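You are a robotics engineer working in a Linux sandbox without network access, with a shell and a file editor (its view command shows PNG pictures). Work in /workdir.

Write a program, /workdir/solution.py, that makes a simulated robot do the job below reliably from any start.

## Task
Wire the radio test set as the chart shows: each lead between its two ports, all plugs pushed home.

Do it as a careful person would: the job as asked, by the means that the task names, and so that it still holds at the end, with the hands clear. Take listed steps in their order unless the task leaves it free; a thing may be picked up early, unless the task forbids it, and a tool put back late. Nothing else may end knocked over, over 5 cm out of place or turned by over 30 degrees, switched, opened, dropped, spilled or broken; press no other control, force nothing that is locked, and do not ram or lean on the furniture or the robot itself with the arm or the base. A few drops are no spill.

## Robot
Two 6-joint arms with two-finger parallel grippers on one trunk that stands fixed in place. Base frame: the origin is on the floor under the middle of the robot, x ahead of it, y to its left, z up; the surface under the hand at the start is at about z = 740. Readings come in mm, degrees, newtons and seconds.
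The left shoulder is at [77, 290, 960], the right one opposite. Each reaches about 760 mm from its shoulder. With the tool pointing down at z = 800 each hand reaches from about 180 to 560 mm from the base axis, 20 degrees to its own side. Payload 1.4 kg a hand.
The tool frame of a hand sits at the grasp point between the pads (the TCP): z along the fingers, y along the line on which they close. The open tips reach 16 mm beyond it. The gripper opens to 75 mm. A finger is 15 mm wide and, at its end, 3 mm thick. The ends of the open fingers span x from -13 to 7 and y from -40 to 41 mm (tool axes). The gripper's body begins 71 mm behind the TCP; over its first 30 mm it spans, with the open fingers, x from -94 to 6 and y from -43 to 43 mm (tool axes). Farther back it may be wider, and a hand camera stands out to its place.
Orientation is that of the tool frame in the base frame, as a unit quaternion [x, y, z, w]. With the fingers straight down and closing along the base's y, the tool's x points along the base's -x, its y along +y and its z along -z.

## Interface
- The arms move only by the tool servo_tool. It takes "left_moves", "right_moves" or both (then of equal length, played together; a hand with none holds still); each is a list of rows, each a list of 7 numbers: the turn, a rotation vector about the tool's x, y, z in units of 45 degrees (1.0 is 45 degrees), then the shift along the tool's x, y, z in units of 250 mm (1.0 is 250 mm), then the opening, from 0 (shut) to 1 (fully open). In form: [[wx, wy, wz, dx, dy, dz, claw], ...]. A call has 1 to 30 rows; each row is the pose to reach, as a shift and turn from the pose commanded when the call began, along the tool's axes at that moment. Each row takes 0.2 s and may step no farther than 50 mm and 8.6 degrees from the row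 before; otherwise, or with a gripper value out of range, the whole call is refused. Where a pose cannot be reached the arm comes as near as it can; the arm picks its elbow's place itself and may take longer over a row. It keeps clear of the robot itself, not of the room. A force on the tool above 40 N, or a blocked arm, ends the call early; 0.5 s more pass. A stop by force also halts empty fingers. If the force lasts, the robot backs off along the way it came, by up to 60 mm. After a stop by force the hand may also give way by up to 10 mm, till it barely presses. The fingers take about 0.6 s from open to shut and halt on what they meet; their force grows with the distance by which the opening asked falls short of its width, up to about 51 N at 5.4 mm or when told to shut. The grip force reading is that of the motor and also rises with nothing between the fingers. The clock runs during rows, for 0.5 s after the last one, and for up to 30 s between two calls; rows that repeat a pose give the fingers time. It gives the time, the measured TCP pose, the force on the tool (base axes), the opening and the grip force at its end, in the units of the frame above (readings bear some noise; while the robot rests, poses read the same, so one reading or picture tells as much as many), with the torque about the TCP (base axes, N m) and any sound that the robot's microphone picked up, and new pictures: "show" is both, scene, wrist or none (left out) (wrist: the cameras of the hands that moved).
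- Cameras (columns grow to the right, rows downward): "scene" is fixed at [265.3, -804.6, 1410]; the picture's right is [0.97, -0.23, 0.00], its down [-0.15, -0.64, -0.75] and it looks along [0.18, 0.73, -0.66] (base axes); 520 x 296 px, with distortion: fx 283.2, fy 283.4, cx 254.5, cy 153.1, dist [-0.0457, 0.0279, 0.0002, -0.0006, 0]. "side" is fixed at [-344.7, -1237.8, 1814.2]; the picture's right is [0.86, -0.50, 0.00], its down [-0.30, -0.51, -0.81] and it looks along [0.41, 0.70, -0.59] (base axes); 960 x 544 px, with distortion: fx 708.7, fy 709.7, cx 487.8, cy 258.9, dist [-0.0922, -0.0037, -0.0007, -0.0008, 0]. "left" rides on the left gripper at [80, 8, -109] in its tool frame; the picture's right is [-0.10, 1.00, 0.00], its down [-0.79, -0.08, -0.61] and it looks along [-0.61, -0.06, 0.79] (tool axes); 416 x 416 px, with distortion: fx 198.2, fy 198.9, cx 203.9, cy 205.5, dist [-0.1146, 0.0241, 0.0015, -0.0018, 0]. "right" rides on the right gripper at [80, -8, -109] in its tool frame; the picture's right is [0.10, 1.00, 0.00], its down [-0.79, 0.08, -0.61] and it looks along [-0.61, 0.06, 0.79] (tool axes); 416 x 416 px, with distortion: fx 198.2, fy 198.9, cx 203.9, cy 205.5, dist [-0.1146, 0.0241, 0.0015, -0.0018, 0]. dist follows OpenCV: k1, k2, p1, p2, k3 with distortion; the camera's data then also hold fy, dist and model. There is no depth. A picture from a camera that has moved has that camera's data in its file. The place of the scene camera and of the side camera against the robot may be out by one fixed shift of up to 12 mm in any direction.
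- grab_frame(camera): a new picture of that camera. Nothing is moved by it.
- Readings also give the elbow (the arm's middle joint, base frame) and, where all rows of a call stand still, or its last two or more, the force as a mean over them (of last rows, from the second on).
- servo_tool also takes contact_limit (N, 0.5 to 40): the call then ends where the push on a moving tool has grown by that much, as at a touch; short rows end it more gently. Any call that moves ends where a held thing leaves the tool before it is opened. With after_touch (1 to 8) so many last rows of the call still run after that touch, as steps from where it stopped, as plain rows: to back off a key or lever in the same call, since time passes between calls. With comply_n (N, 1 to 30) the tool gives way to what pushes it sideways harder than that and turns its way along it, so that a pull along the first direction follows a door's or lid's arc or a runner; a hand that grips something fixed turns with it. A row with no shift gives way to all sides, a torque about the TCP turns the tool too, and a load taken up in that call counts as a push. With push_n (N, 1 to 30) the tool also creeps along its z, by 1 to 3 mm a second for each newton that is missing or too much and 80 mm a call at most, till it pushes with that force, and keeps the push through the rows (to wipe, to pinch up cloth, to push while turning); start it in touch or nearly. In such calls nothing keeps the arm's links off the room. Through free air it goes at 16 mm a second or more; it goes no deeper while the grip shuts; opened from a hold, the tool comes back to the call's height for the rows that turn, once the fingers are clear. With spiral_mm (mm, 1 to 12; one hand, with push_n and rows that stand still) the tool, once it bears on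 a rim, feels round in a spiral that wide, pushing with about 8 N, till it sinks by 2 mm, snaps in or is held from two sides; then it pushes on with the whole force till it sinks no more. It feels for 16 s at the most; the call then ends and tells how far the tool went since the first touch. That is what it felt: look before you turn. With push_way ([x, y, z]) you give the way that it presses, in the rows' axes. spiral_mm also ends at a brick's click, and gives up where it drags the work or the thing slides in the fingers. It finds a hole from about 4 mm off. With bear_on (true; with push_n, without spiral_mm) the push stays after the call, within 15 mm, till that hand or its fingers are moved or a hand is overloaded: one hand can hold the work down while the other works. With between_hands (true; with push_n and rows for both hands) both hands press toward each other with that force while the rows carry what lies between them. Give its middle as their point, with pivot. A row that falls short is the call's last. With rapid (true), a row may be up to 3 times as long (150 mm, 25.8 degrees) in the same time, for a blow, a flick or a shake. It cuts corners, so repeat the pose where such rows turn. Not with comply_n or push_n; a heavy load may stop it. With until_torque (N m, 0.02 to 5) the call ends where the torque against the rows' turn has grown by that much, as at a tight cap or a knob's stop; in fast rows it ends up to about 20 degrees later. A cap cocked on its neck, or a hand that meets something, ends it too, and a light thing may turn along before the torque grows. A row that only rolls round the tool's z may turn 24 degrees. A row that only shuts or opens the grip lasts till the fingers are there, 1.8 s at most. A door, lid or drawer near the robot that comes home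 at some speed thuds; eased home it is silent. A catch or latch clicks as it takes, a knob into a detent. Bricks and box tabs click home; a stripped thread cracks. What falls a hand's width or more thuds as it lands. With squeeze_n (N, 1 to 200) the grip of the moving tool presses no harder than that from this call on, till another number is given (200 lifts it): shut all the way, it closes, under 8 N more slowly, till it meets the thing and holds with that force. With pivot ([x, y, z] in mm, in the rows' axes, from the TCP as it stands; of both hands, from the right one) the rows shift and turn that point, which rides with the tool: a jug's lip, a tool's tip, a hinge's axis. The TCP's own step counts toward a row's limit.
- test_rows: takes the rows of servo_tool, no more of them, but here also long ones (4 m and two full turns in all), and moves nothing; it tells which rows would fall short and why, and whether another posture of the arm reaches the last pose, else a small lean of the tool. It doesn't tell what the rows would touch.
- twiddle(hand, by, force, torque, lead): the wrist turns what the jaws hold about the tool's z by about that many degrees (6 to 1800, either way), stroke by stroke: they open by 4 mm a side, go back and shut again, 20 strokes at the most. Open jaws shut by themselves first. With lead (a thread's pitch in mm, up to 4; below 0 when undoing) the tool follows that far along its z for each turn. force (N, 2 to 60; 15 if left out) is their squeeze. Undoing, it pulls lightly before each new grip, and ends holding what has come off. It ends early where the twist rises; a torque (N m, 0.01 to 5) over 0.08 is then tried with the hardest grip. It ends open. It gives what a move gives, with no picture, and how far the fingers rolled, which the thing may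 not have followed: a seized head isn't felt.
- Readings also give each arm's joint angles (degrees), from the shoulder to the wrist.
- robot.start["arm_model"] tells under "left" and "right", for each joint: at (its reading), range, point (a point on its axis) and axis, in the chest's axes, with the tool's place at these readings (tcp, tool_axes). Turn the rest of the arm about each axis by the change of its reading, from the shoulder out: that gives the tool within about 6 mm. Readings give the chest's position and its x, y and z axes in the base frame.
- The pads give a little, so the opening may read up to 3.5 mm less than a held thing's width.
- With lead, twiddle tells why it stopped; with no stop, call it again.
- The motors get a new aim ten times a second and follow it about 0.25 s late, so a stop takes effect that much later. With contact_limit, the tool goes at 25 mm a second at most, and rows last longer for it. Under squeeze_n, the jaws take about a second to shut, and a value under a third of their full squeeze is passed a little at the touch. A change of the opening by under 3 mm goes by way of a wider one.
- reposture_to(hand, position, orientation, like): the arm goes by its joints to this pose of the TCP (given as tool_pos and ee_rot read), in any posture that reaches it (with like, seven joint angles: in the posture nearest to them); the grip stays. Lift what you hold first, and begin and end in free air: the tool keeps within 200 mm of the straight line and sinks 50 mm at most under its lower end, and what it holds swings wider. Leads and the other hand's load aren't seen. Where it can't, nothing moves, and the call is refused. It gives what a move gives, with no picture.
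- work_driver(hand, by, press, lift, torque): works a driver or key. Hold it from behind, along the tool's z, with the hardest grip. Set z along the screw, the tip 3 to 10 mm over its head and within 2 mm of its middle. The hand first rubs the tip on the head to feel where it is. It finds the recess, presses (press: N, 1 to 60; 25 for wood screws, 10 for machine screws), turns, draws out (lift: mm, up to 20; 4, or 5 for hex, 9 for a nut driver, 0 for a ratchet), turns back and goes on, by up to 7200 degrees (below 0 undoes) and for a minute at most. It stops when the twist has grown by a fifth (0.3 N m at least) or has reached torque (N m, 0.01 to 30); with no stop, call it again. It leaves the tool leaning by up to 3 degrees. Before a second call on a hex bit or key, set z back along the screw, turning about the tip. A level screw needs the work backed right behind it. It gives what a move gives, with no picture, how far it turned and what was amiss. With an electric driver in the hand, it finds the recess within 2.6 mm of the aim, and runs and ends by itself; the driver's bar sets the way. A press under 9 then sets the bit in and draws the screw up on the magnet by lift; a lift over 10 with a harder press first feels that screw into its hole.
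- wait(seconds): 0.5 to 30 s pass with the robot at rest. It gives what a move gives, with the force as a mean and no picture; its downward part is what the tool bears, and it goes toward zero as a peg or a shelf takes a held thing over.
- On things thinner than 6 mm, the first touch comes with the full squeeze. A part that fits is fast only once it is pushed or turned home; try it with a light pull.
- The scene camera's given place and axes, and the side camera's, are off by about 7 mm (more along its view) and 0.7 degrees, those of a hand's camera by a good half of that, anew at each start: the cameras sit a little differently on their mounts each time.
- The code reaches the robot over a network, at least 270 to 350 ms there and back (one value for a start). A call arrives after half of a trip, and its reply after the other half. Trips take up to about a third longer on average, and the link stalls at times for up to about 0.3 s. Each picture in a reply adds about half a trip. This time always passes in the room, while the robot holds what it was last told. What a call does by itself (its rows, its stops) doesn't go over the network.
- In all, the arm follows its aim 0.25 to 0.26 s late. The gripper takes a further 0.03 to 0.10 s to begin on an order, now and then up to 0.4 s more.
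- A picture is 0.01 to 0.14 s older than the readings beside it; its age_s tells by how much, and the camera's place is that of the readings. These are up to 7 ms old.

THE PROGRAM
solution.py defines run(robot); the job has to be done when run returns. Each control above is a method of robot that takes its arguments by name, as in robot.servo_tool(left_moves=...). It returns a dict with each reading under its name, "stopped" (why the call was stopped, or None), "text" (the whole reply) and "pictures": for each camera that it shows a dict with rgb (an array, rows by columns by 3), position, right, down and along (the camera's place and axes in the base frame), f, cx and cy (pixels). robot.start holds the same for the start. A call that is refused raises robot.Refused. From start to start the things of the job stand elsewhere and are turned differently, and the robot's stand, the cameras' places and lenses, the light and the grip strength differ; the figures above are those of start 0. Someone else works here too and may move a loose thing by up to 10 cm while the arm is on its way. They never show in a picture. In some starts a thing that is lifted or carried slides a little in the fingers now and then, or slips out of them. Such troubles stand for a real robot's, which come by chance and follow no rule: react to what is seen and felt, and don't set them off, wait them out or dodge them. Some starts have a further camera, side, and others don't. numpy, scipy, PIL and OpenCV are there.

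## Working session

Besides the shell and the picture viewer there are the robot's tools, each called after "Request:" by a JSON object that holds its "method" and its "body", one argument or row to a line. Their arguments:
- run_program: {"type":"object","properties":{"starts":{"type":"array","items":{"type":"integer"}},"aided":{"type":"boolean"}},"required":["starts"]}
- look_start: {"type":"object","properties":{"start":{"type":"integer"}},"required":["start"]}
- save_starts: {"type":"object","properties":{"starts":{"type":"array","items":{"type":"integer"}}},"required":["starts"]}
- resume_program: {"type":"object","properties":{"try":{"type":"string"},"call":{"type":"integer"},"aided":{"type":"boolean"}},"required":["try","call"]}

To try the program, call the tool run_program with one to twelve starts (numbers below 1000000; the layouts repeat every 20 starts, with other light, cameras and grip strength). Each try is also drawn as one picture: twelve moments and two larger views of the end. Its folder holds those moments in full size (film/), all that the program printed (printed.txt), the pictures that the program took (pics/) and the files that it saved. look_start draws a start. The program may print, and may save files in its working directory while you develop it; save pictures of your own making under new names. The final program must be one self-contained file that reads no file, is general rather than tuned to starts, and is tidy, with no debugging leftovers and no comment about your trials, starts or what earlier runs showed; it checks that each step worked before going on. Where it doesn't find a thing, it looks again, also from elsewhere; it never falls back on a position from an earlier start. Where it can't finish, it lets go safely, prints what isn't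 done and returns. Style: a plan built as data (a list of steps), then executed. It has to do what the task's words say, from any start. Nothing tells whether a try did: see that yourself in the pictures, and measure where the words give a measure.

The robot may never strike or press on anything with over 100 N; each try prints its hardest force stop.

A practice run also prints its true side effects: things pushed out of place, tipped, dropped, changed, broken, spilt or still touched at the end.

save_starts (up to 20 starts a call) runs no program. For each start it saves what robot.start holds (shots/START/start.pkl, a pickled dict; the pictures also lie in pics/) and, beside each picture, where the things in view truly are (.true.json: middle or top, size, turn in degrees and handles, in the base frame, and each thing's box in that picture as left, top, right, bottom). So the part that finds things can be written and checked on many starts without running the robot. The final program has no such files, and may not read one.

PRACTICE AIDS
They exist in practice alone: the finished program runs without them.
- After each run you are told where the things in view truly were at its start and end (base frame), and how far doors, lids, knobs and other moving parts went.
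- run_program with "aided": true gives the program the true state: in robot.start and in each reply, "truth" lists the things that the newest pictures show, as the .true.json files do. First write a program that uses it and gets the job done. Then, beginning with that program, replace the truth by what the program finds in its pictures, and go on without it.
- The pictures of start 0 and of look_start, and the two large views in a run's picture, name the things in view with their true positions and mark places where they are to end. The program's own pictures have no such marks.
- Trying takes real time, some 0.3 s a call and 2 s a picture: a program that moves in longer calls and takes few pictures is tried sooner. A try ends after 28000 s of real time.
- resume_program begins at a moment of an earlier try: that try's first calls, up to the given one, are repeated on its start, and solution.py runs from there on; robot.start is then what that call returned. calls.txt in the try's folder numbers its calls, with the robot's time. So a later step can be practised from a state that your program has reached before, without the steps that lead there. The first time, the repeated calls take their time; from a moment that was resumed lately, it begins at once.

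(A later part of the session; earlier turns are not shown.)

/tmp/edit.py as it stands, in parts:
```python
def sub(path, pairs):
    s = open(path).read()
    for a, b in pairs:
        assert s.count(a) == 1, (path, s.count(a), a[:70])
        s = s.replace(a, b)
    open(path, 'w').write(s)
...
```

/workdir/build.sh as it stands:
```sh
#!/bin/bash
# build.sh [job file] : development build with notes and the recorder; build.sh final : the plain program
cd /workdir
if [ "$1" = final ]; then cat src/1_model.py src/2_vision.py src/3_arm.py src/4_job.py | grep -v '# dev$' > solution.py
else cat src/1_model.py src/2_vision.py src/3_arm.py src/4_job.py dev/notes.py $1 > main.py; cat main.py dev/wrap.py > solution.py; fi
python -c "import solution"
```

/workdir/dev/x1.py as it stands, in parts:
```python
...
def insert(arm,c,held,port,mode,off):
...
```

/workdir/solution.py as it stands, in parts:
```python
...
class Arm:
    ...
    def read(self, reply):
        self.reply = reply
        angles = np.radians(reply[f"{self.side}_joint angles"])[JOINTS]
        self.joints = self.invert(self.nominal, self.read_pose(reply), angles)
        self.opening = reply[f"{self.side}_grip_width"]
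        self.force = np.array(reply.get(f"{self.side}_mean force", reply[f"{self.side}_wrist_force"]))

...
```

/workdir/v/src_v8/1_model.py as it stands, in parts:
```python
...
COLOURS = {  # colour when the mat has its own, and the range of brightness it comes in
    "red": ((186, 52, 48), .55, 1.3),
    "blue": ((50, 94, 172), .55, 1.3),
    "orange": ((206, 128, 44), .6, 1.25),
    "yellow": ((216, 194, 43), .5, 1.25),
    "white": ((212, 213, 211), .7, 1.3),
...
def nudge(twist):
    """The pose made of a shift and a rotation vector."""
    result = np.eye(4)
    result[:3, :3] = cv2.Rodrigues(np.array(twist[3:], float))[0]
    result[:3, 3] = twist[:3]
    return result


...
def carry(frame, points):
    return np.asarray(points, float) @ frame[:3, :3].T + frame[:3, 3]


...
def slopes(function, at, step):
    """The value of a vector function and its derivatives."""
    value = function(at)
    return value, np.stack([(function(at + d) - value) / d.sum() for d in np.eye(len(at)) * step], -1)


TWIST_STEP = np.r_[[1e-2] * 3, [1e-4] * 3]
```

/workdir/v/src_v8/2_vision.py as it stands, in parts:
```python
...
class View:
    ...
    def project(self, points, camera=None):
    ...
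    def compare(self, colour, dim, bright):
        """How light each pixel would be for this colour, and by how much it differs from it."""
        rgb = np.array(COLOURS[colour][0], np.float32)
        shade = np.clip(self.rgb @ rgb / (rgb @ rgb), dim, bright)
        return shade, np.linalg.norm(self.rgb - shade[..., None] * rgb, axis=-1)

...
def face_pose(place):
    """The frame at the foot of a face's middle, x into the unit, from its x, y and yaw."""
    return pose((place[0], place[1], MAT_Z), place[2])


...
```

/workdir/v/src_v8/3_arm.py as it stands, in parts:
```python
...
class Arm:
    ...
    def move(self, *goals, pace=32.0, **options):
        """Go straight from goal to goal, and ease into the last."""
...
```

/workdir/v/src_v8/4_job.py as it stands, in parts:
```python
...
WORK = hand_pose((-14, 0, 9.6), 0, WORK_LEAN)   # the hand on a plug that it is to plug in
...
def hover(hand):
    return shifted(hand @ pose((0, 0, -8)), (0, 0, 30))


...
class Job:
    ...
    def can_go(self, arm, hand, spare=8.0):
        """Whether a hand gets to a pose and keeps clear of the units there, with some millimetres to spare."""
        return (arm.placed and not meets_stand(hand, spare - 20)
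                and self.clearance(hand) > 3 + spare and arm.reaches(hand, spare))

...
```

```bash
cd /workdir; sed -n 400,800p src/4_job.py
```

```text
    def close_on(self, arm, goal):
        """Bring the open fingers down to a goal on the mat and shut them, unless something holds them up."""
        arm.settle(shifted(goal, (0, 0, 15)), FINGERTIP, (3, 1.5, 4), 12)
        for depth in (-.3, -1, -1.7):
            arm.creep(shifted(goal, (0, 0, depth)), FINGERTIP, touch=True)
            _, left, up = arm.miss(goal, FINGERTIP)
            note(arm, "down", np.r_[_, left, up])  # dev
            if (abs(left) < 3 and up < 1.2) or up > 6:
                break
        if up < 3:
            arm.grip(0)
            note(arm, "shut", arm.opening)  # dev
        return up < 3

    def take(self, arm, colour, plug, grip):
        """Close the fingers on a plug. Gives its pose in the tool's frame, or None with the hand clear."""
        arm.claw = opening = grip.width + 10
        self.attempts.append(plug @ grip.hand)
        if self.travel(arm, hover(plug @ grip.hand), show="wrist"):
            view = arm.look()
            seen, fit = fit_plug(view, colour, plug, (2, 8, 1.5, 8, 2, 3), 10)
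            note(arm, "hover", len(view.agreeing), round(float(fit), 2), rel(plug, seen))  # dev
            if fit < .12 and view.shows(carry(plug, box((-12, 12), (-7, 7), (0,)))).all():
                return None
            goal = (level(seen) if fit > .4 else plug) @ grip.hand
            if self.close_on(arm, goal) and (11 if grip.kind in ("work", "lift") else 0) <= arm.opening < 15.8:
                along, _, up = arm.miss(goal, FINGERTIP)
                self.loose[colour] = [other for other in self.loose[colour] if other is not plug]
                return inverse(grip.hand) @ pose((-along, 0, -up), 0, -DROOP)
            self.set_free(arm, opening)
        self.attempts.append(plug @ grip.hand)
        return None

    def let_go(self, arm, opening=JAW):
        arm.grip(opening)
        arm.move(shifted(arm.tool @ pose((0, 0, -22)), (0, 0, 28)), pace=14, rest=0)

    def set_free(self, arm, opening):
        """Let go on the mat. Its cable can twist a plug till it jams between the fingers: feel for that."""
        place = arm.tool
        for wider in (48, 70):
            self.let_go(arm, opening)
            arm.grip(0)
            if arm.opening < 1:
                break
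            note(arm, "WEDGED", arm.opening)  # dev
            arm.move(place, pace=10, touch=True)
            opening = wider
        else:
            self.let_go(arm, opening)
        arm.claw = JAW

    def lift_off(self, arm, grip, held):
        """The way that takes a held plug away from the units, from under other leads and up."""
        back = np.clip(50 - self.scene.room_at(arm.tool), 0, 15)
        back += 15 * (self.scene.room_at(arm.tool @ held @ pose((26, 0, 0))) < 35)
        drawn = arm.tool @ held @ pose((-max(back, grip.retreat), 0, 0)) @ inverse(held)
        lifted = shifted(drawn, (0, 0, 4 if grip.retreat else 12))
        return [lifted, shifted(lifted, (-back / 2, 0, max(0, CARRY_Z - lifted[2, 3])))]

    def lay_down(self, arm, colour, grip, place, rest):
        """Carry the held plug to a place and leave it there. A plug that is lost is noted where the hand is."""
        hand, high = place @ grip.hand, grip.kind in ("work", "lift")
        z = CARRY_Z if high else hand[2, 3] + 7
        way = [shifted(end, (0, 0, z - end[2, 3])) for end in (arm.tool, hand)]
        if grip.kind == "lift":
            start = self.lift_off(arm, grip, inverse(grip.hand))
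            way = start + self.route(start[-1], way[-1])
        if grip.kind == "work" and arm.opening < .8:
            rest = level(arm.tool)
        elif not arm.move(*way, shifted(hand, (0, 0, 1)), pace=16 if high else 10, touch=True):
            rest = level(arm.tool @ inverse(grip.hand))
        self.loose[colour].append(rest)
        self.set_free(arm, grip.width + 10)

    def shift(self, colour, plug, choice):
        """Move a plug to a better place."""
        taken = self.take(choice.arm, colour, plug, choice.grip) is not None
        if taken:
            self.lay_down(choice.arm, colour, choice.grip, choice.move.place, choice.move.rest)
        return taken

    def cable_pulls(self, colour, port):
        """Holds on a lead's cable, each with the fingers' opening and some pulls, the most promising first."""
        plug, seats, holds = self.pick_out(colour, port), self.scene.seats(colour), []
        for spot in self.lookouts(colour)[:4] if plug is None else [plug[:3, 3] - (60, 0, 0)]:
            view = self.look_down(spot, (875, 830))
            around = view and Surroundings(view, colour)
            for frame, clutter in find_cable(view, colour) if view else ():
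                pulls = []
                for shift in product((-45, -85, -125), (0, -60, 60), (0,)):
                    end = shifted(frame, shift)
                    if all(gap(end, seat) < max(gap(frame, seat) + 40, 230) for seat in seats):
                        brushed = sum(around.hung(each, -15, 15, 30) for each in line(frame, end, 15))
                        pulls.append((brushed + shift[0] + .2 * gap(end, self.scene.port(port)), shift))
                pulls = sorted(pulls)[:5]
                cost = 300 * clutter + (self.scene.room_at(frame) if plug is None else gap(frame, plug))
                cost += sum(np.interp(gap(frame, seat), (80, 120, 250), (500, 130, 0)) for seat in seats)
                for lean, turn, askew in product((18, 33, 48), (0, 180), (0, 40, -40)):
                    hand = frame @ pose(yaw=turn + askew) @ pinch(lean)
                    holds += [(cost + more + 2 * abs(askew) + self.staleness(hand), hand, 16 + abs(askew) / 4, shift)
                              for more, shift in pulls]
        return [hold[1:] for hold in sorted(holds, key=lambda hold: hold[0])]

    def draw_out(self, colour, port):
        """Pull a lead into the open by its cable, for a plug that is hidden or can't be got at."""
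        for hand, opening, shift in self.cable_pulls(colour, port):
            end = shifted(hand, shift)
            for arm in self.arms_for(hand[1, 3]):
                if all(self.can_go(arm, station, 0) for station in (hand, end, hover(hand))):
                    note(arm, "DRAW OUT", brief(hand @ hand_pose()), opening, shift)  # dev
                    arm.claw = opening
                    self.attempts.append(hand)
                    self.travel(arm, hover(hand), show="wrist")
                    arm.look()
                    if self.close_on(arm, hand):
                        arm.move(shifted(arm.tool, (0, 0, 5)), shifted(end, (0, 0, 5)), pace=10, touch=True)
                    self.set_free(arm, opening)
                    return True
        return False

    def clear(self, colour, coming):
        """Move a lead's plugs from where the first of the leads that come before it is going to hang."""
        def overhung(plug):
            return self.overhang(coming[:1], plug) > OVERHUNG

        for port, plug in self.awaited(colour).items():
            if plug is not None and plug is self.pick_out(colour, port) and overhung(plug):
                note(None, "== clear", colour, port, coming)  # dev
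                around = self.locate(colour, port)
                choice = around and overhung(around.plug) and self.choose(around, colour, port, (), coming)
                if choice and choice.cost < RISKY and not overhung(choice.move.rest):
                    chosen(around, choice)  # dev
                    self.shift(colour, around.plug, choice)
        return True

    # -- plugging in

    @staticmethod
    def in_hand(view, colour, held):
        """The plug's pose in the tool's frame, set right by a picture."""
        view.sort_colours(.4)
        guess = view.pose @ view.arm.tool_in_camera @ held
        rolled = guess @ pose(roll=30 if SHAPES[colour] is HEX and view.opening < 13.4 else 0)
        plug, fit = fit_plug(view, colour, rolled, (.5, .7, 2.5, 3, 1, 1), 5, True)
        up = carry(inverse(guess), plug[:3, 3])[2]
        note(view.arm, "in hand", round(float(fit), 2), round(float(up), 1))  # dev
        return held @ pose((0, 0, up - np.clip(up / 2, -1, 1))) if fit > .33 else held

    def plug_in(self, arm, colour, port, grip, held):
        """Bring the held plug to its port, feel for the hole and push it home."""
        scene, shape = self.scene, SHAPES[colour]

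        def goal(depth, left=0.0, up=0.0, tilt=shape.tilt):
            """The hand's pose with the plug's tip so far inside the port."""
            return scene.port(port) @ pose((depth, left, up), 0, tilt) @ pose((-shape.tip, 0, 0)) @ inverse(held)

        def tip():
            return carry(inverse(scene.port(port)) @ arm.tool @ held, (shape.tip, 0, 0))

        start = self.lift_off(arm, grip, held)
        going = arm.move(*start, *self.route(start[-1], goal(-32, 0, 22)), goal(-14, 0, 5), pace=22, show="wrist")
        drifts, lack = [0.0], 0.0   # how far the tip slid sideways, and by how much it fell short of the hole's height
        for left, up in AIMS:
            if not going or arm.opening < shape.narrowest:
                break
            view = arm.look()
            held = self.in_hand(view, colour, held)
            note(arm, "standoff", view.agreeing.count(port[0]), tip())  # dev
            left, up = left - np.mean(drifts), max(up - lack, 0)
            arm.settle(goal(-4, left, up), carry(held, (shape.tip, 0, 0)), (2.5, .7, 1.5), 4)
            depth, first_left, first_up = tip()
            note(arm, "ready", tip())  # dev
            if np.hypot(first_left - left, first_up - up) > 7:     # a caught lead holds the hand back
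                break
            # Pressed on the face above the port, the tip slides down with the soft wrist till the hole takes it.
            steps = np.arange(1.5, 7.6 + max(up, 4) - depth, 1.5)
            arm.follow([shifted(arm.tool, step * scene.port(port)[:3, 0]) for step in steps], touch=True, idle=.25)
            depth, left, up = tip()
            note(arm, "probe", tip())  # dev
            # A tip that is taken much higher or lower than expected belongs to a plug that slants in the fingers.
            slant = np.clip(np.degrees((up - np.clip(up, -2.2, 1)) / 22), -MOST_SLANT, MOST_SLANT)
            if (up > -4.5 or (len(drifts) > 1 and up > -9)) and self.push_home(
                    arm, lambda depth, tilt: goal(depth, left, up, slant + tilt), shape, depth, shape.tilt - slant):
                return True
            drifts.append((left - first_left) * np.clip(first_up / max(first_up - up, 1), 0, 1))
            lack = up + 1 if up > 2 else 0.0
            depth, left, up = tip()
            if depth < 4:   # the tip is on the face, which tells how far it stands out of the fingers
                held = held @ pose((np.clip(.5 - depth, -2, 3), 0, 0))
            popped = scene.popped
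            going = arm.move(goal(-6, left, up), goal(-14, 0, 5), pace=4, show="wrist")
            scene.popped = popped
        return False

    def push_home(self, arm, goal, shape, depth, tilt, pushes=PUSHES):
        """Level the plug under a light push, then push till it is heard to snap in."""
        way = pose(yaw=heading(goal(0, 0) @ inverse(WORK)), pitch=-5)[:3, 0]
        home = shape.tip - shape.shoulder + 1
        rows = [(goal(depth + 1, tilt * share), 5) for share in (.75, .5, .25, 0)]
        for force, rocking in pushes:
            rows += [(goal(home, 0), force * share) for share in (.45, .65, .85)]
            rows += [(goal(home, rocking * side), force) for side in (1, 1, -1, -1, 0)]
            rows += [(goal(home, 0), force * share) for share in (.7, .35, .1, 0)]
            arm.follow([hand for hand, _ in rows], pushes=[way * push for _, push in rows], touch=True, rest=1)
            note(arm, "push", arm.heard, rel(goal(home, 0) @ inverse(WORK), arm.tool @ inverse(WORK)))  # dev
            if "snap" in arm.heard:
                return True
            if arm.opening < 9 or gap(arm.tool, goal(home, 0)) > 10:
                break
            rows = []
        return False

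    def connect(self, colour, port):
        """Get one plug of a lead into its port, moving it clear of other things first if need be."""
        done, pulls = [], 0
        for _ in range(GRASPS):
            if port in self.scene.plugged:
                break
            if max(arm.reply["clock"] for arm in self.arms.values()) > 3500: return False  # dev
            around = self.locate(colour, port)
            choice = around and self.choose(around, colour, port, done)
            if (choice is None or choice.cost > RISKY) and pulls < 2:
                pulls += 1
                if self.draw_out(colour, port):
                    continue
            if choice is None:
                break
            chosen(around, choice)  # dev
            _, arm, grip, move = choice
            if move:
                done += [(grip.kind, around.plug)] if self.shift(colour, around.plug, choice) else []
            elif (held := self.take(arm, colour, around.plug, grip)) is None:
                continue
            elif self.plug_in(arm, colour, port, grip, held):
                self.scene.plugged.add(port)
                self.let_go(arm)
            else:
                place = around.plug @ pose((-grip.retreat, 0, 0))
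                self.lay_down(arm, colour, grip, place, place)
                done.append((grip.kind, place))
        return port in self.scene.plugged

    # -- checking the work

    def seated(self, view, colour, port):
        """How far a view shows a plug to stand out beyond its seat and how askew, or None if it shows none there."""
        seat = self.scene.seat(colour, port)
        guesses = [seat @ pose((-out, 0, 0), roll=roll) for out in (0, 5) for roll in (0, 30)]
        plug, fit = max((fit_plug(view, colour, guess, (5, 2, .7, 10, 2, 6), 4) for guess in guesses),
                        key=lambda each: each[1])
        plug = inverse(seat) @ plug
        note(view.arm, "seat", colour, port, round(float(fit), 2), np.r_[-plug[0, 3], heading(plug)])  # dev
        return (-plug[0, 3], abs(heading(plug))) if fit > .4 and abs(plug[1, 3]) < 7 else None

    def open_port(self, view, port):
        name, label = port
        hole = (0, UNITS[name].offset(label), PORT_HEIGHT)
        return any(np.allclose(point, hole) for _, point, _ in find_marks(view, name, self.scene.face(name), 3))

    def inspect(self):
        """Look at all ports. A plug that stands out or askew is pushed in again; one that is gone is to be done anew.

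        Tells whether all was found in order.
        """
        scene = self.scene
        popped, scene.popped = scene.popped, False
        due = {port: colour for colour, ports in CHART.items() for port in ports}
        standing, empty = {}, set()
        groups = [(name, unit.ports[k:k + 3]) for name, unit in UNITS.items() for k in range(0, len(unit.ports), 3)]
        for name, labels in sorted(groups, key=lambda group: scene.port((group[0], group[1][1]))[1, 3]):
            for shift in ((-42, 0, 0), (-70, 45, 0), (-70, -45, 0)):
                ports = [(name, label) for label in labels if (name, label) not in {*standing, *empty}]
                view = ports and self.look_down(carry(scene.port((name, labels[1])), shift))
                for port in ports if view else ():
                    if self.open_port(view, port):
                        empty.add(port)
                    elif (found := self.seated(view, due[port], port)) is not None:
                        standing[port] = found
        if popped:
            self.pressed.clear()
        self.proud = [port for port, (out, _) in standing.items() if out > 3.5]
        doubtful = [port for port, (out, askew) in standing.items() if port in self.proud or port not in scene.plugged
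                    or (port not in self.pressed and (out > 1.2 or askew > 4.5))]
        scene.plugged = set(standing) if popped else (scene.plugged - empty) | set(standing)
        for port in doubtful:
            self.pressed.add(port)
            self.press(due[port], port, standing[port][0])
        return not (doubtful or self.open_ports())

    def press(self, colour, port, out):
        """Take a plug where it sticks in its port and push."""
        shape = SHAPES[colour]
        home = shape.tip - shape.shoulder

        def goal(depth, tilt=0.0):
            return self.scene.seat(colour, port) @ pose((depth - home, 0, 0), 0, tilt) @ WORK

        for arm in self.arms_at(colour, port)[:1]:
            arm.claw = JAW
            self.travel(arm, hover(goal(home - out)), show="wrist")
            arm.look()
            arm.settle(shifted(goal(home - out), (0, 0, 15)), FINGERTIP, (3, 1.5, 4), 12)
            arm.settle(goal(home - out), FINGERTIP, (2, 1.2, 1.5))
            arm.grip(0)
            note(arm, "PRESS", colour, port, arm.opening, arm.miss(goal(home - out), FINGERTIP))  # dev
            if arm.opening > 9:
                self.push_home(arm, goal, shape, home - out, 0, PUSHES if port in self.proud else PUSHES[:1])
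            self.let_go(arm)

    # -- the plan

    def bow(self, colour):
        """The line, from left to right, in which a lead hangs once it is plugged in."""
        a, b = (self.scene.port(port)[:2, 3] for port in CHART[colour])
        angle = np.linspace(0, np.pi, 30)[:, None]
        return (a + b) / 2 + (a - b) / 2 * np.cos(angle) + np.abs(np.sin(angle)) ** .7 * (-137, 0)

    def overhang(self, leads, plug):
        """How nearly any of some leads will hang over a plug: from 0 to 1."""
        distances = [np.linalg.norm(self.bow(colour) - carry(plug, (4, 0, 0))[:2], axis=1).min() for colour in leads]
        return np.exp(-(min(distances, default=np.inf) / 33) ** 2)

    def encloses(self, leads, frame):
        """Whether a place lies within the bow of any of some leads."""
        x, y = frame[:2, 3]
        return any(np.interp(y, bow[::-1, 1], bow[::-1, 0], np.inf, np.inf) < x for bow in map(self.bow, leads))

    def open_ports(self):
        return [(colour, port) for colour, ports in CHART.items() for port in ports if port not in self.scene.plugged]

    def awaited(self, colour):
        """A lead's open ports in the order of work, each with where its plug should lie by then, if that is known."""
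        plugs = {port: self.pick_out(colour, port) for port in CHART[colour] if port not in self.scene.plugged}
        if len(self.loose[colour]) < 2:
            return plugs
        # Begin with the end that drags the other one least astray.
        outward = {port: sign * (self.scene.port(port)[1, 3] - plugs[port][1, 3]) for sign, port in zip((1, -1), plugs)}
        first, second = sorted(plugs, key=outward.get, reverse=bool(min(outward.values()) < -40))
        end, trailing = self.scene.port(first), plugs[second]
        if gap(end, trailing) > LEAD_REACH:
            trailing = shifted(trailing, (end - trailing)[:3, 3] * (1 - LEAD_REACH / gap(end, trailing)))
        return {first: plugs[first], second: trailing}

    def wiring_plan(self):
        """The steps for the open ports, in the order in which the leads are least in each other's way."""
        leads = {colour: self.awaited(colour) for colour, _ in self.open_ports()}
        trouble = {(first, later): self.crowding[first, later]
                   + sum(self.overhang([first], plug) for plug in leads[later].values() if plug is not None)
                   for first, later in permutations(leads, 2)}
        order = min(permutations(leads), key=lambda order: sum(map(trouble.get, combinations(order, 2))))
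        steps = []
        for k, colour in enumerate(order):
            steps += [("clear", order[later], order[k:later]) for later in range(k + 1, len(order))]
            # An end that failed gets another go before further leads are hung over it.
            steps += [("connect", colour, port) for port in [*leads[colour], *leads[colour]][:3]]
        return steps + [("inspect",)]

    def execute(self, plan):
        """Carry out the steps, and give those that failed."""
        failed = []
        for step in plan:
            step[0] == "clear" or (step[0] == "connect" and step[2] in self.scene.plugged) or note(None, "==", *step)  # dev
            if not getattr(self, step[0])(*step[1:]):
                note(None, "FAILED", *step)  # dev
                failed.append(step)
        return failed

    def release(self, side):
        """Leave whatever a hand still holds on the mat."""
        arm = self.arms[side]
        if arm.claw == 0:
            back = shifted(arm.tool, (-40, 0, 0))
            arm.move(back, shifted(back, (0, 0, MAT_Z + 20 - back[2, 3])), pace=10, touch=True)
            self.let_go(arm)
        return arm.opening > 9


SURVEY = [("survey", "left"), ("survey", "right")]
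WITHDRAW = [("release", "left"), ("release", "right"), ("park", "left"), ("park", "right")]


def run(robot):
    job = Job(robot)
    try:
        job.execute(job.execute(SURVEY))
        if len(job.scene.found) == len(UNITS):
            job.execute([("take_stock",)])
            for _ in range(ROUNDS):
                if not job.execute(job.wiring_plan()):
                    break
    except robot.Refused as refusal:
        print("The robot refused a move:", refusal)
    for step in job.execute(WITHDRAW):
        print("Not done:", *step)
    for colour, (unit, label) in job.open_ports():
        print(f"Not done: the {colour} lead is not in the {unit}'s port {label}.")
    for unit, label in job.proud:
        print(f"Not done: the plug in the {unit}'s port {label} was last seen standing out.")
    if not job.open_ports() and not job.proud:
        print("All six leads are plugged in.")
```

```bash
cd /workdir; ./build.sh final; wc -l solution.py; awk 'length>120{print FILENAME":"NR": "length}' solution.py; grep -n 'note(\|# dev\|chosen(\|brief(\|open(\|pickle' solution.py; python -m pyflakes solution.py 2>&1 | head; python - <<'E'
import ast,re
s=open('solution.py').read()
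t=ast.parse(s)
names=set()
for n in ast.walk(t):
    if isinstance(n,(ast.FunctionDef,ast.ClassDef)): names.add(n.name)
    if isinstance(n,ast.Name) and isinstance(n.ctx,ast.Store): names.add(n.id)
    if isinstance(n,ast.Attribute) and isinstance(n.ctx,ast.Store): names.add(n.attr)
    if isinstance(n,ast.arg): names.add(n.arg)
    if isinstance(n,ast.alias): names.add(n.asname or n.name)
for n in sorted(names):
    c=len(re.findall(r'\b'+re.escape(n)+r'\b',s))
    if c<2: print(n,c)
E
```

```text
1874 solution.py
solution.py:320: 122
solution.py:785: 121
solution.py:1465: 121
295:    def in_the_open(self, colour):
302:        likeness = self.in_the_open(colour)
587:    shape, likeness, mat = SHAPES[colour], view.in_the_open(colour), view.likeness("mat")
622:    pixels = np.argwhere(own * view.in_the_open(colour) > .5)[:, ::-1].astype(float)
640:        shape, own = SHAPES[colour], view.in_the_open(colour)
python3.13: No module named pyflakes
```

```bash
cd /workdir; sed -n '320p;785p;1465p' solution.py; cat dev/edit.py; grep -n 'Counter\|namedtuple\|combinations\|permutations\|replace(' solution.py | wc -l; grep -n 'view.fits\|\.fits' solution.py
```

```text
        self.misfit = {name: self.compare(name, dim * light, bright)[1] + 3 for name, (_, dim, bright) in COLOURS.items()}
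                pixels, by = slopes(lambda v: view.project(carry(face_pose(v[6:]), points[mine]), camera @ nudge(v[:6])),
            if any(self.can_go(arm, hover(move.rest @ WORK)) and self.can_go(arm, move.rest @ WORK) for arm in plugging):
def sub(path, pairs):
    s = open(path).read()
    for a, b in pairs:
        assert s.count(a) == 1, (path, s.count(a), a[:70])
        s = s.replace(a, b)
    open(path, 'w').write(s)
def between(path, start, end, new):
    s = open(path).read()
    assert s.count(start) == 1, (s.count(start), start)
    i = s.index(start); j = s.index(end, i + 1) if end else len(s)
    open(path, 'w').write(s[:i] + new + s[j:])
11
```

```bash
cd /workdir; python - <<'E'
import sys; sys.path.insert(0,'dev')
from edit import sub
sub('src/1_model.py' if 'self.misfit = {name' in open('src/1_model.py').read() else 'src/2_vision.py',[
("""        self.misfit = {name: self.compare(name, dim * light, bright)[1] + 3 for name, (_, dim, bright) in COLOURS.items()}
""","""        self.misfit = {name: self.compare(name, dim * light, bright)[1] + 3
                       for name, (_, dim, bright) in COLOURS.items()}
""")])
sub('src/3_arm.py',[
("""                pixels, by = slopes(lambda v: view.project(carry(face_pose(v[6:]), points[mine]), camera @ nudge(v[:6])),
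                                    np.r_[np.zeros(6), state[slot]], np.r_[TWIST_STEP, .01, .01, .01])
""","""                pixels, by = slopes(
                    lambda v: view.project(carry(face_pose(v[6:]), points[mine]), camera @ nudge(v[:6])),
                    np.r_[np.zeros(6), state[slot]], np.r_[TWIST_STEP, .01, .01, .01])
""")])
sub('src/4_job.py',[
("""            if any(self.can_go(arm, hover(move.rest @ WORK)) and self.can_go(arm, move.rest @ WORK) for arm in plugging):
""","""            hand = move.rest @ WORK
            if any(self.can_go(arm, hover(hand)) and self.can_go(arm, hand) for arm in plugging):
""")])
E
./build.sh final; awk 'length>120{print FILENAME":"NR": "length}' solution.py; grep -n '#' solution.py | grep -iv '# ---' | cut -c1-170 | sed 's/  */ /g' | head -70; cp solution.py v/final_v8.py
```

```text
37: ink: int # 1: light lettering on a dark face, -1: the other way round
39: ports: tuple # from left to right
40: beside: float # roughly how far to the left of the switch unit it stands
41: fittings: tuple = () # boxes that stand out from the face
61:GLYPHS = { # advance and strokes, in letter heights
95: shoulder: float # x of the part that comes up against the port
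96: tilt: float # how far the nose is raised while the tip feels for the port
97: narrowest: float = 9.0 # fingers that shut farther than this don't hold it fit for its port
114:COLOURS = { # colour when the mat has its own, and the range of brightness it comes in
126:# One finger, with y counted outwards from its pad, and the gripper's body (tool axes).
144:JAW = 26.0 # the opening with which plugs are taken
411:FACE_TOP = 72 # the strip of a face that is drawn reaches this high
567:ON_MAT = (15, 15, 1.0, 8, 4, 15) # how freely a plug lying on the mat is fitted
644: for lead in CHART} # how long a lead would have to be to get to each pixel from its ports
692:# An arm's errors, usual value and spread: joint zeros, sag under gravity and gear play (rad),
693:# the hand against its wrist and the arm's foot against the floor (mm and rad).
698:WOBBLE = np.r_[.5, .5, .35, np.radians([.15] * 3)] # what these leave unexplained in one picture
712: self.popped = False # whether a plug was heard to come out
846:FRICTION = np.radians([.3, .95, .75, .8, .65, .5]) # by how much a joint trails its command
847:STIFFNESS = np.array([80, 80, 80, 10, 10, 10]) * 1e3 # N mm per radian
882: self.bias = self.usual_bias = np.zeros(6) # by how much the joints rest beside their commands
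885: self.placed = False # whether the lettering has told where the hand truly is
886: self.adrift = False # whether a stop has left the commanded pose uncertain
903: # -- kinematics
963: # -- motion
1075: # -- sight
1102:WORK_LEAN = 48.0 # with this lean the camera clears the mat and the fingers clear a unit's face
1103:WORK = hand_pose((-14, 0, 9.6), 0, WORK_LEAN) # the hand on a plug that it is to plug in
1106:SPRING = 48.0 # by so many degrees at most a cable turns its plug back when that is let go
1107:DROOP = 1.2 # by so many degrees a plug's nose hangs down in the fingers
1114: cost: float # for its awkwardness and for what is in the fingers' way
1115: spot: np.ndarray # the place taken, in the plug's frame
1116: hand: np.ndarray # the hand's pose in the plug's frame
1117: width: float # of what it takes
1118: span: tuple # from where to where about the spot the fingers would catch a hanging lead
1119: retreat: float = 0.0 # how far the plug is drawn back from under a lead before it is lifted
1122:# The hand moves as if to put the plug at a place; the plug, which follows its cable too, comes to rest near it.
1251:AIMS = ((0, 3.5), (0, 5), (1.7, 5), (-1.7, 5), (0, 2), (0, 7)) # where to feel for a port: to its left and above it
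1252:PUSHES = ((15, 0), (21, 2.5)) # newtons, and the degrees by which the plug is rocked meanwhile
1253:MOST_SLANT = 11.0 # a hand that is pitched up farther at a port has its camera on the mat
1254:CARRY_Z = MAT_Z + 64 # a hand at this height takes a plug over the other leads
1255:LEAD_REACH = 335.0 # how far from its port a lead's other plug can lie
1256:OVERHUNG = .4 # a plug that a lead will hang over more nearly than this is moved beforehand
1257:RISKY = 400.0 # a grasp that costs more is likely to catch another lead
1258:GRASPS = 7 # for one plug, before the others get their turn
1269: self.loose = {colour: [] for colour in CHART} # where loose plugs were last seen
1270: self.attempts = [] # where the hand has tried to take things, twice if in vain
1271: self.pressed = set() # the ports whose plugs have been pushed in again
1272: self.proud = [] # the ports whose plugs were last seen to stand out
1273: self.crowding = Counter() # how much the second lead lies in the way of the first one's plugs
1275: # -- getting about
1336: # -- finding things
1415: # -- taking a plug and laying it down
1479: # A plug that is taken from within a lead's bow to a port beyond it winds its own cable round that lead.
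1484: for seat in self.scene.seats(colour): # beyond its other end's port it would lie across its own cable
1624: # -- plugging in
1649: drifts, lack = [0.0], 0.0 # how far the tip slid sideways, and by how much it fell short of the hole's height
1658: if np.hypot(first_left - left, first_up - up) > 7: # a caught lead holds the hand back
1660: # Pressed on the face above the port, the tip slides down with the soft wrist till the hole takes it.
1664: # A tip that is taken much higher or lower than expected belongs to a plug that slants in the fingers.
1672: if depth < 4: # the tip is on the face, which tells how far it stands out of the fingers
1724: # -- checking the work
1789: # -- the plan
1815: # Begin with the end that drags the other one least astray.
1833: # An end that failed gets another go before further leads are hung over it.
```

Request:
{"method": "run_program", "body": {
  "starts": [100,101,102,103,104,105,106,107,108,109]
}}

```text
start 100: the program ran to its end; ended at 959 s after 342 calls; force stops 0; side effects: none; picture: runs/030_start100/film.png
truly, at the start (base frame, mm): yellow lead middle [325.0, 143.0, 743.0]; yellow plug middle [438.0, 184.0, 747.0], turned -91.0 degrees; yellow plug middle [436.0, 98.0, 747.0], turned -91.0 degrees; red lead middle [289.0, 27.0, 743.0]; red plug middle [402.0, 60.0, 747.0], turned -96.0 degrees; red plug middle [394.0, -26.0, 747.0], turned -96.0 degrees; blue lead middle [265.0, 261.0, 743.0]; blue plug middle [381.0, 282.0, 747.0], turned -101.0 degrees; blue plug middle [364.0, 197.0, 747.0], turned -101.0 degrees; orange lead middle [299.0, -471.0, 743.0]; orange plug middle [370.0, -376.0, 747.0], turned -58.0 degrees; orange plug middle [415.0, -449.0, 747.0], turned -58.0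 degrees; white lead middle [312.0, -217.0, 743.0]; white plug middle [417.0, -164.0, 747.0], turned -85.0 degrees; white plug middle [425.0, -250.0, 747.0], turned -85.0 degrees; black lead middle [374.0, -224.0, 744.0]
truly, at the end (base frame, mm): yellow lead middle [413.0, 241.0, 775.0]; yellow plug middle [467.0, 345.0, 770.0], turned 90.0 degrees; yellow plug middle [467.0, 100.0, 770.0], turned 88.0 degrees; red lead middle [373.0, 165.0, 757.0]; red plug middle [465.0, 290.0, 770.0], turned -90.0 degrees; red plug middle [465.0, 48.0, 770.0], turned -90.0 degrees; blue lead middle [373.0, 121.0, 752.0]; blue plug middle [465.0, 235.0, 770.0], turned -89.0 degrees; blue plug middle [465.0, -4.0, 770.0], turned -91.0 degrees; orange lead middle [378.0, -190.0, 758.0]; orange plug middle [464.0, -295.0, 771.0], turned 90.0 degrees; orange plug middle [465.0, -56.0, 770.0], turned -89.0 degrees; white lead middle [374.0, -218.0, 756.0]; white plug middle [465.0, -108.0, 770.0], turned -90.0 degrees; white plug middle [465.0, -350.0, 770.0], turned -90.0 degrees; black lead middle [373.0, -288.0, 755.0]
All six leads are plugged in.

start 101: the program ran to its end; ended at 680 s after 241 calls; force stops 0; side effects: none; picture: runs/030_start101/film.png
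truly, at the start (base frame, mm): yellow lead middle [329.0, 158.0, 743.0]; yellow plug middle [429.0, 225.0, 747.0], turned -77.0 degrees; yellow plug middle [448.0, 142.0, 747.0], turned -77.0 degrees; red lead middle [285.0, -43.0, 743.0]; red plug middle [377.0, 29.0, 747.0], turned -77.0 degrees; red plug middle [403.0, -54.0, 747.0], turned -74.0 degrees; blue lead middle [358.0, 511.0, 743.0]; blue plug middle [473.0, 486.0, 747.0], turned -123.0 degrees; blue plug middle [426.0, 414.0, 747.0], turned -123.0 degrees; orange lead middle [335.0, -432.0, 743.0]; orange plug middle [409.0, -340.0, 747.0], turned -60.0 degrees; orange plug middle [451.0, -415.0, 747.0], turned -60.0 degrees; white lead middle [271.0, -63.0, 744.0]; white plug middle [378.0, -10.0, 747.0], turned -82.0 degrees; white plug middle [382.0, -97.0, 747.0], turned -87.0 degrees; black lead middle [267.0, -236.0, 743.0]
truly, at the end (base frame, mm): yellow lead middle [378.0, 257.0, 755.0]; yellow plug middle [468.0, 395.0, 770.0], turned -90.0 degrees; yellow plug middle [468.0, 150.0, 770.0], turned -90.0 degrees; red lead middle [371.0, 221.0, 754.0]; red plug middle [465.0, 339.0, 770.0], turned -88.0 degrees; red plug middle [464.0, 98.0, 770.0], turned -90.0 degrees; blue lead middle [375.0, 177.0, 755.0]; blue plug middle [464.0, 285.0, 771.0], turned -89.0 degrees; blue plug middle [465.0, 46.0, 770.0], turned -90.0 degrees; orange lead middle [372.0, -126.0, 753.0]; orange plug middle [465.0, -6.0, 770.0], turned -90.0 degrees; orange plug middle [465.0, -245.0, 770.0], turned -89.0 degrees; white lead middle [371.0, -179.0, 758.0]; white plug middle [465.0, -58.0, 770.0], turned -90.0 degrees; white plug middle [465.0, -300.0, 770.0], turned -90.0 degrees; black lead middle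 [372.0, -233.0, 755.0]
All six leads are plugged in.

start 102: the program ran to its end; ended at 802 s after 269 calls; force stops 0; side effects: none; picture: runs/030_start102/film.png
truly, at the start (base frame, mm): yellow lead middle [280.0, 24.0, 743.0]; yellow plug middle [396.0, 56.0, 747.0], turned -95.0 degrees; yellow plug middle [388.0, -29.0, 747.0], turned -95.0 degrees; red lead middle [314.0, -200.0, 744.0]; red plug middle [424.0, -160.0, 747.0], turned -91.0 degrees; red plug middle [423.0, -247.0, 747.0], turned -95.0 degrees; blue lead middle [392.0, 234.0, 743.0]; blue plug middle [497.0, 287.0, 747.0], turned -85.0 degrees; blue plug middle [505.0, 201.0, 747.0], turned -85.0 degrees; orange lead middle [250.0, -413.0, 744.0]; orange plug middle [367.0, -405.0, 747.0], turned -107.0 degrees; orange plug middle [341.0, -487.0, 747.0], turned -107.0 degrees; white lead middle [356.0, -253.0, 743.0]; white plug middle [465.0, -208.0, 747.0], turned -89.0 degrees; white plug middle [466.0, -294.0, 747.0], turned -89.0 degrees; black lead middle [323.0, -395.0, 746.0]
truly, at the end (base frame, mm): yellow lead middle [423.0, 72.0, 754.0]; yellow plug middle [517.0, 195.0, 770.0], turned -89.0 degrees; yellow plug middle [517.0, -50.0, 770.0], turned -91.0 degrees; red lead middle [422.0, 20.0, 755.0]; red plug middle [515.0, 140.0, 770.0], turned -90.0 degrees; red plug middle [515.0, -102.0, 770.0], turned -93.0 degrees; blue lead middle [421.0, -36.0, 755.0]; blue plug middle [515.0, 84.0, 770.0], turned -89.0 degrees; blue plug middle [515.0, -154.0, 770.0], turned -90.0 degrees; orange lead middle [421.0, -327.0, 755.0]; orange plug middle [515.0, -206.0, 770.0], turned -89.0 degrees; orange plug middle [515.0, -445.0, 770.0], turned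 -90.0 degrees; white lead middle [422.0, -378.0, 753.0]; white plug middle [515.0, -258.0, 770.0], turned -90.0 degrees; white plug middle [515.0, -500.0, 770.0], turned -92.0 degrees; black lead middle [432.0, -423.0, 758.0]
All six leads are plugged in.

start 103: the program ran to its end; ended at 1223 s after 413 calls; force stops 1, the hardest at 40 N; side effects: none; picture: runs/030_start103/film.png
truly, at the start (base frame, mm): yellow lead middle [317.0, 103.0, 743.0]; yellow plug middle [436.0, 119.0, 747.0], turned -103.0 degrees; yellow plug middle [416.0, 35.0, 747.0], turned -103.0 degrees; red lead middle [290.0, -37.0, 744.0]; red plug middle [418.0, 0.0, 747.0], turned -91.0 degrees; red plug middle [380.0, -96.0, 747.0], turned -93.0 degrees; blue lead middle [262.0, 232.0, 743.0]; blue plug middle [379.0, 244.0, 747.0], turned -106.0 degrees; blue plug middle [356.0, 161.0, 747.0], turned -106.0 degrees; orange lead middle [254.0, -545.0, 743.0]; orange plug middle [330.0, -455.0, 747.0], turned -61.0 degrees; orange plug middle [371.0, -531.0, 747.0], turned -61.0 degrees; white lead middle [272.0, -141.0, 744.0]; white plug middle [387.0, -156.0, 747.0], turned -118.0 degrees; white plug middle [349.0, -232.0, 747.0], turned -120.0 degrees; black lead middle [324.0, -392.0, 743.0]
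truly, at the end (base frame, mm): yellow lead middle [373.0, 122.0, 753.0]; yellow plug middle [467.0, 245.0, 770.0], turned -91.0 degrees; yellow plug middle [467.0, 0.0, 770.0], turned -90.0 degrees; red lead middle [371.0, 67.0, 757.0]; red plug middle [465.0, 190.0, 770.0], turned -90.0 degrees; red plug middle [465.0, -52.0, 770.0], turned -90.0 degrees; blue lead middle [372.0, 12.0, 754.0]; blue plug middle [465.0, 135.0, 770.0], turned -89.0 degrees; blue plug middle [465.0, -104.0, 770.0], turned -90.0 degrees; orange lead middle [371.0, -276.0, 754.0]; orange plug middle [465.0, -156.0, 770.0], turned -90.0 degrees; orange plug middle [465.0, -395.0, 770.0], turned -91.0 degrees; white lead middle [377.0, -317.0, 756.0]; white plug middle [465.0, -207.0, 770.0], turned -93.0 degrees; white plug middle [465.0, -450.0, 770.0], turned -92.0 degrees; black lead middle [377.0, -371.0, 755.0]
All six leads are plugged in.

start 104: the program ran to its end; ended at 712 s after 244 calls; force stops 0; side effects: none; picture: runs/030_start104/film.png
truly, at the start (base frame, mm): yellow lead middle [282.0, 60.0, 743.0]; yellow plug middle [371.0, 141.0, 747.0], turned -69.0 degrees; yellow plug middle [402.0, 61.0, 747.0], turned -69.0 degrees; red lead middle [304.0, -68.0, 743.0]; red plug middle [415.0, -28.0, 747.0], turned -92.0 degrees; red plug middle [412.0, -114.0, 747.0], turned -92.0 degrees; blue lead middle [274.0, 241.0, 743.0]; blue plug middle [381.0, 291.0, 747.0], turned -86.0 degrees; blue plug middle [386.0, 205.0, 747.0], turned -86.0 degrees; orange lead middle [252.0, -487.0, 743.0]; orange plug middle [366.0, -460.0, 747.0], turned -98.0 degrees; orange plug middle [354.0, -545.0, 747.0], turned -98.0 degrees; white lead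 middle [302.0, -258.0, 743.0]; white plug middle [385.0, -177.0, 747.0], turned -66.0 degrees; white plug middle [421.0, -255.0, 747.0], turned -66.0 degrees; black lead middle [278.0, -408.0, 744.0]
truly, at the end (base frame, mm): yellow lead middle [373.0, 121.0, 753.0]; yellow plug middle [467.0, 245.0, 770.0], turned -90.0 degrees; yellow plug middle [467.0, 0.0, 770.0], turned -90.0 degrees; red lead middle [372.0, 68.0, 756.0]; red plug middle [465.0, 190.0, 770.0], turned -90.0 degrees; red plug middle [465.0, -52.0, 770.0], turned -90.0 degrees; blue lead middle [371.0, 15.0, 754.0]; blue plug middle [465.0, 134.0, 770.0], turned -88.0 degrees; blue plug middle [465.0, -104.0, 770.0], turned -90.0 degrees; orange lead middle [372.0, -279.0, 753.0]; orange plug middle [465.0, -156.0, 771.0], turned -90.0 degrees; orange plug middle [465.0, -395.0, 770.0], turned -90.0 degrees; white lead middle [373.0, -336.0, 755.0]; white plug middle [465.0, -208.0, 770.0], turned -89.0 degrees; white plug middle [465.0, -450.0, 770.0], turned -90.0 degrees; black lead middle [374.0, -379.0, 753.0]
All six leads are plugged in.

start 105: the program ran to its end; ended at 979 s after 329 calls; force stops 0; side effects: none; picture: runs/030_start105/film.png
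truly, at the start (base frame, mm): yellow lead middle [315.0, 184.0, 747.0]; yellow plug middle [430.0, 227.0, 747.0], turned -97.0 degrees; yellow plug middle [419.0, 142.0, 747.0], turned -97.0 degrees; red lead middle [290.0, -15.0, 743.0]; red plug middle [392.0, 43.0, 747.0], turned -82.0 degrees; red plug middle [404.0, -42.0, 747.0], turned -82.0 degrees; blue lead middle [231.0, 128.0, 743.0]; blue plug middle [301.0, 223.0, 747.0], turned -58.0 degrees; blue plug middle [347.0, 150.0, 747.0], turned -58.0 degrees; orange lead middle [339.0, -477.0, 743.0]; orange plug middle [435.0, -408.0, 747.0], turned -75.0 degrees; orange plug middle [456.0, -491.0, 747.0], turned -75.0 degrees; white lead middle [272.0, -128.0, 743.0]; white plug middle [387.0, -104.0, 747.0], turned -99.0 degrees; white plug middle [373.0, -189.0, 747.0], turned -99.0 degrees; black lead middle [353.0, -253.0, 743.0]
truly, at the end (base frame, mm): yellow lead middle [376.0, 158.0, 753.0]; yellow plug middle [467.0, 294.0, 770.0], turned -87.0 degrees; yellow plug middle [467.0, 49.0, 770.0], turned -88.0 degrees; red lead middle [376.0, 104.0, 755.0]; red plug middle [465.0, 239.0, 770.0], turned -86.0 degrees; red plug middle [465.0, -3.0, 770.0], turned -88.0 degrees; blue lead middle [373.0, 75.0, 755.0]; blue plug middle [465.0, 185.0, 770.0], turned -90.0 degrees; blue plug middle [465.0, -54.0, 770.0], turned -90.0 degrees; orange lead middle [372.0, -228.0, 754.0]; orange plug middle [465.0, -106.0, 770.0], turned -89.0 degrees; orange plug middle [465.0, -345.0, 770.0], turned -90.0 degrees; white lead middle [384.0, -285.0, 766.0]; white plug middle [465.0, -400.0, 770.0], turned -91.0 degrees; white plug middle [465.0, -158.0, 770.0], turned -90.0 degrees; black lead middle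 [394.0, -328.0, 763.0]
All six leads are plugged in.

start 106: the program ran to its end; ended at 815 s after 290 calls; force stops 0; side effects: none; picture: runs/030_start106/film.png
truly, at the start (base frame, mm): yellow lead middle [249.0, 64.0, 743.0]; yellow plug middle [319.0, 161.0, 747.0], turned -57.0 degrees; yellow plug middle [366.0, 89.0, 747.0], turned -57.0 degrees; red lead middle [334.0, 106.0, 744.0]; red plug middle [454.0, 139.0, 747.0], turned -109.0 degrees; red plug middle [426.0, 57.0, 747.0], turned -109.0 degrees; blue lead middle [250.0, 259.0, 743.0]; blue plug middle [359.0, 302.0, 747.0], turned -90.0 degrees; blue plug middle [359.0, 216.0, 747.0], turned -90.0 degrees; orange lead middle [275.0, -416.0, 743.0]; orange plug middle [392.0, -414.0, 747.0], turned -110.0 degrees; orange plug middle [362.0, -495.0, 747.0], turned -110.0 degrees; white lead middle [264.0, -192.0, 743.0]; white plug middle [364.0, -130.0, 747.0], turned -80.0 degrees; white plug middle [379.0, -215.0, 747.0], turned -80.0 degrees; black lead middle [341.0, -296.0, 743.0]
truly, at the end (base frame, mm): yellow lead middle [373.0, 171.0, 753.0]; yellow plug middle [467.0, 295.0, 770.0], turned -90.0 degrees; yellow plug middle [468.0, 50.0, 770.0], turned -90.0 degrees; red lead middle [374.0, 111.0, 758.0]; red plug middle [465.0, 240.0, 770.0], turned -90.0 degrees; red plug middle [465.0, -2.0, 770.0], turned -91.0 degrees; blue lead middle [371.0, 68.0, 757.0]; blue plug middle [465.0, 185.0, 770.0], turned -90.0 degrees; blue plug middle [465.0, -54.0, 770.0], turned -90.0 degrees; orange lead middle [371.0, -228.0, 755.0]; orange plug middle [465.0, -106.0, 770.0], turned -90.0 degrees; orange plug middle [465.0, -345.0, 770.0], turned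 -90.0 degrees; white lead middle [372.0, -279.0, 753.0]; white plug middle [465.0, -158.0, 770.0], turned -89.0 degrees; white plug middle [465.0, -400.0, 770.0], turned -91.0 degrees; black lead middle [398.0, -327.0, 763.0]
All six leads are plugged in.

start 107: the program ran to its end; ended at 816 s after 282 calls; force stops 0; side effects: none; picture: runs/030_start107/film.png
truly, at the start (base frame, mm): yellow lead middle [376.0, 353.0, 743.0]; yellow plug middle [495.0, 341.0, 747.0], turned -117.0 degrees; yellow plug middle [456.0, 264.0, 747.0], turned -117.0 degrees; red lead middle [372.0, 120.0, 743.0]; red plug middle [482.0, 160.0, 747.0], turned -92.0 degrees; red plug middle [480.0, 74.0, 747.0], turned -92.0 degrees; blue lead middle [370.0, 460.0, 744.0]; blue plug middle [490.0, 473.0, 747.0], turned -102.0 degrees; blue plug middle [461.0, 388.0, 747.0], turned -107.0 degrees; orange lead middle [285.0, -401.0, 743.0]; orange plug middle [354.0, -305.0, 747.0], turned -57.0 degrees; orange plug middle [401.0, -377.0, 747.0], turned -57.0 degrees; white lead middle [383.0, -74.0, 743.0]; white plug middle [449.0, 21.0, 747.0], turned -58.0 degrees; white plug middle [499.0, -49.0, 747.0], turned -56.0 degrees; black lead middle [376.0, -101.0, 745.0]
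truly, at the end (base frame, mm): yellow lead middle [423.0, 272.0, 754.0]; yellow plug middle [518.0, 395.0, 770.0], turned -90.0 degrees; yellow plug middle [518.0, 150.0, 770.0], turned -90.0 degrees; red lead middle [422.0, 219.0, 755.0]; red plug middle [515.0, 340.0, 770.0], turned -90.0 degrees; red plug middle [515.0, 98.0, 770.0], turned -91.0 degrees; blue lead middle [421.0, 162.0, 757.0]; blue plug middle [515.0, 285.0, 770.0], turned -89.0 degrees; blue plug middle [515.0, 46.0, 770.0], turned -91.0 degrees; orange lead middle [421.0, -127.0, 754.0]; orange plug middle [515.0, -7.0, 770.0], turned -88.0 degrees; orange plug middle [515.0, -245.0, 770.0], turned -91.0 degrees; white lead middle [422.0, -179.0, 756.0]; white plug middle [515.0, -58.0, 770.0], turned -90.0 degrees; white plug middle [515.0, -300.0, 770.0], turned -90.0 degrees; black lead middle [423.0, -232.0, 753.0]
All six leads are plugged in.

start 108: the program ran to its end; ended at 713 s after 259 calls; force stops 0; side effects: none; picture: runs/030_start108/film.png
truly, at the start (base frame, mm): yellow lead middle [248.0, 80.0, 743.0]; yellow plug middle [362.0, 115.0, 747.0], turned -94.0 degrees; yellow plug middle [357.0, 29.0, 747.0], turned -94.0 degrees; red lead middle [305.0, -27.0, 743.0]; red plug middle [420.0, 12.0, 747.0], turned -97.0 degrees; red plug middle [410.0, -73.0, 747.0], turned -97.0 degrees; blue lead middle [340.0, 199.0, 743.0]; blue plug middle [441.0, 258.0, 747.0], turned -81.0 degrees; blue plug middle [454.0, 173.0, 747.0], turned -81.0 degrees; orange lead middle [273.0, -445.0, 743.0]; orange plug middle [356.0, -361.0, 747.0], turned -66.0 degrees; orange plug middle [391.0, -440.0, 747.0], turned -66.0 degrees; white lead middle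 [268.0, -221.0, 743.0]; white plug middle [353.0, -140.0, 747.0], turned -68.0 degrees; white plug middle [386.0, -220.0, 747.0], turned -68.0 degrees; black lead middle [235.0, -298.0, 744.0]
truly, at the end (base frame, mm): yellow lead middle [373.0, 120.0, 753.0]; yellow plug middle [467.0, 244.0, 770.0], turned -88.0 degrees; yellow plug middle [467.0, 0.0, 770.0], turned -90.0 degrees; red lead middle [374.0, 60.0, 755.0]; red plug middle [465.0, 190.0, 770.0], turned -90.0 degrees; red plug middle [465.0, -52.0, 770.0], turned -90.0 degrees; blue lead middle [373.0, 24.0, 754.0]; blue plug middle [465.0, 135.0, 770.0], turned -90.0 degrees; blue plug middle [465.0, -104.0, 770.0], turned -90.0 degrees; orange lead middle [378.0, -296.0, 757.0]; orange plug middle [465.0, -157.0, 770.0], turned -88.0 degrees; orange plug middle [465.0, -395.0, 770.0], turned -90.0 degrees; white lead middle [372.0, -320.0, 755.0]; white plug middle [465.0, -208.0, 770.0], turned -90.0 degrees; white plug middle [465.0, -450.0, 770.0], turned -91.0 degrees; black lead middle [374.0, -374.0, 754.0]
All six leads are plugged in.

start 109: the program ran to its end; ended at 4376 s after 1384 calls; force stops 0; side effects: none; picture: runs/030_start109/film.png
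truly, at the start (base frame, mm): yellow lead middle [308.0, 111.0, 743.0]; yellow plug middle [424.0, 141.0, 747.0], turned -96.0 degrees; yellow plug middle [414.0, 56.0, 747.0], turned -96.0 degrees; red lead middle [306.0, -84.0, 743.0]; red plug middle [397.0, -10.0, 747.0], turned -72.0 degrees; red plug middle [423.0, -92.0, 747.0], turned -72.0 degrees; blue lead middle [363.0, 206.0, 743.0]; blue plug middle [444.0, 278.0, 747.0], turned -60.0 degrees; blue plug middle [486.0, 203.0, 747.0], turned -60.0 degrees; orange lead middle [391.0, -548.0, 743.0]; orange plug middle [501.0, -508.0, 747.0], turned -92.0 degrees; orange plug middle [499.0, -594.0, 747.0], turned -91.0 degrees; white lead middle [364.0, -164.0, 743.0]; white plug middle [486.0, -132.0, 747.0], turned -114.0 degrees; white plug middle [451.0, -211.0, 747.0], turned -114.0 degrees; black lead middle [344.0, -384.0, 743.0]
truly, at the end (base frame, mm): yellow lead middle [430.0, 105.0, 757.0]; yellow plug middle [518.0, 245.0, 770.0], turned -90.0 degrees; yellow plug middle [517.0, -1.0, 770.0], turned -88.0 degrees; red lead middle [422.0, 69.0, 754.0]; red plug middle [515.0, 189.0, 770.0], turned -88.0 degrees; red plug middle [515.0, -52.0, 770.0], turned -90.0 degrees; blue lead middle [423.0, 23.0, 754.0]; blue plug middle [515.0, 135.0, 770.0], turned -90.0 degrees; blue plug middle [515.0, -104.0, 770.0], turned -90.0 degrees; orange lead middle [449.0, -254.0, 760.0]; orange plug middle [515.0, -156.0, 770.0], turned -89.0 degrees; orange plug middle [446.0, -350.0, 748.0], turned -71.0 degrees; white lead middle [423.0, -334.0, 754.0]; white plug middle [515.0, -209.0, 770.0], turned -89.0 degrees; white plug middle [515.0, -450.0, 770.0], turned -90.0 degrees; black lead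 middle [432.0, -373.0, 758.0]
Not done: the orange lead is not in the chamber's port MAIN.
```

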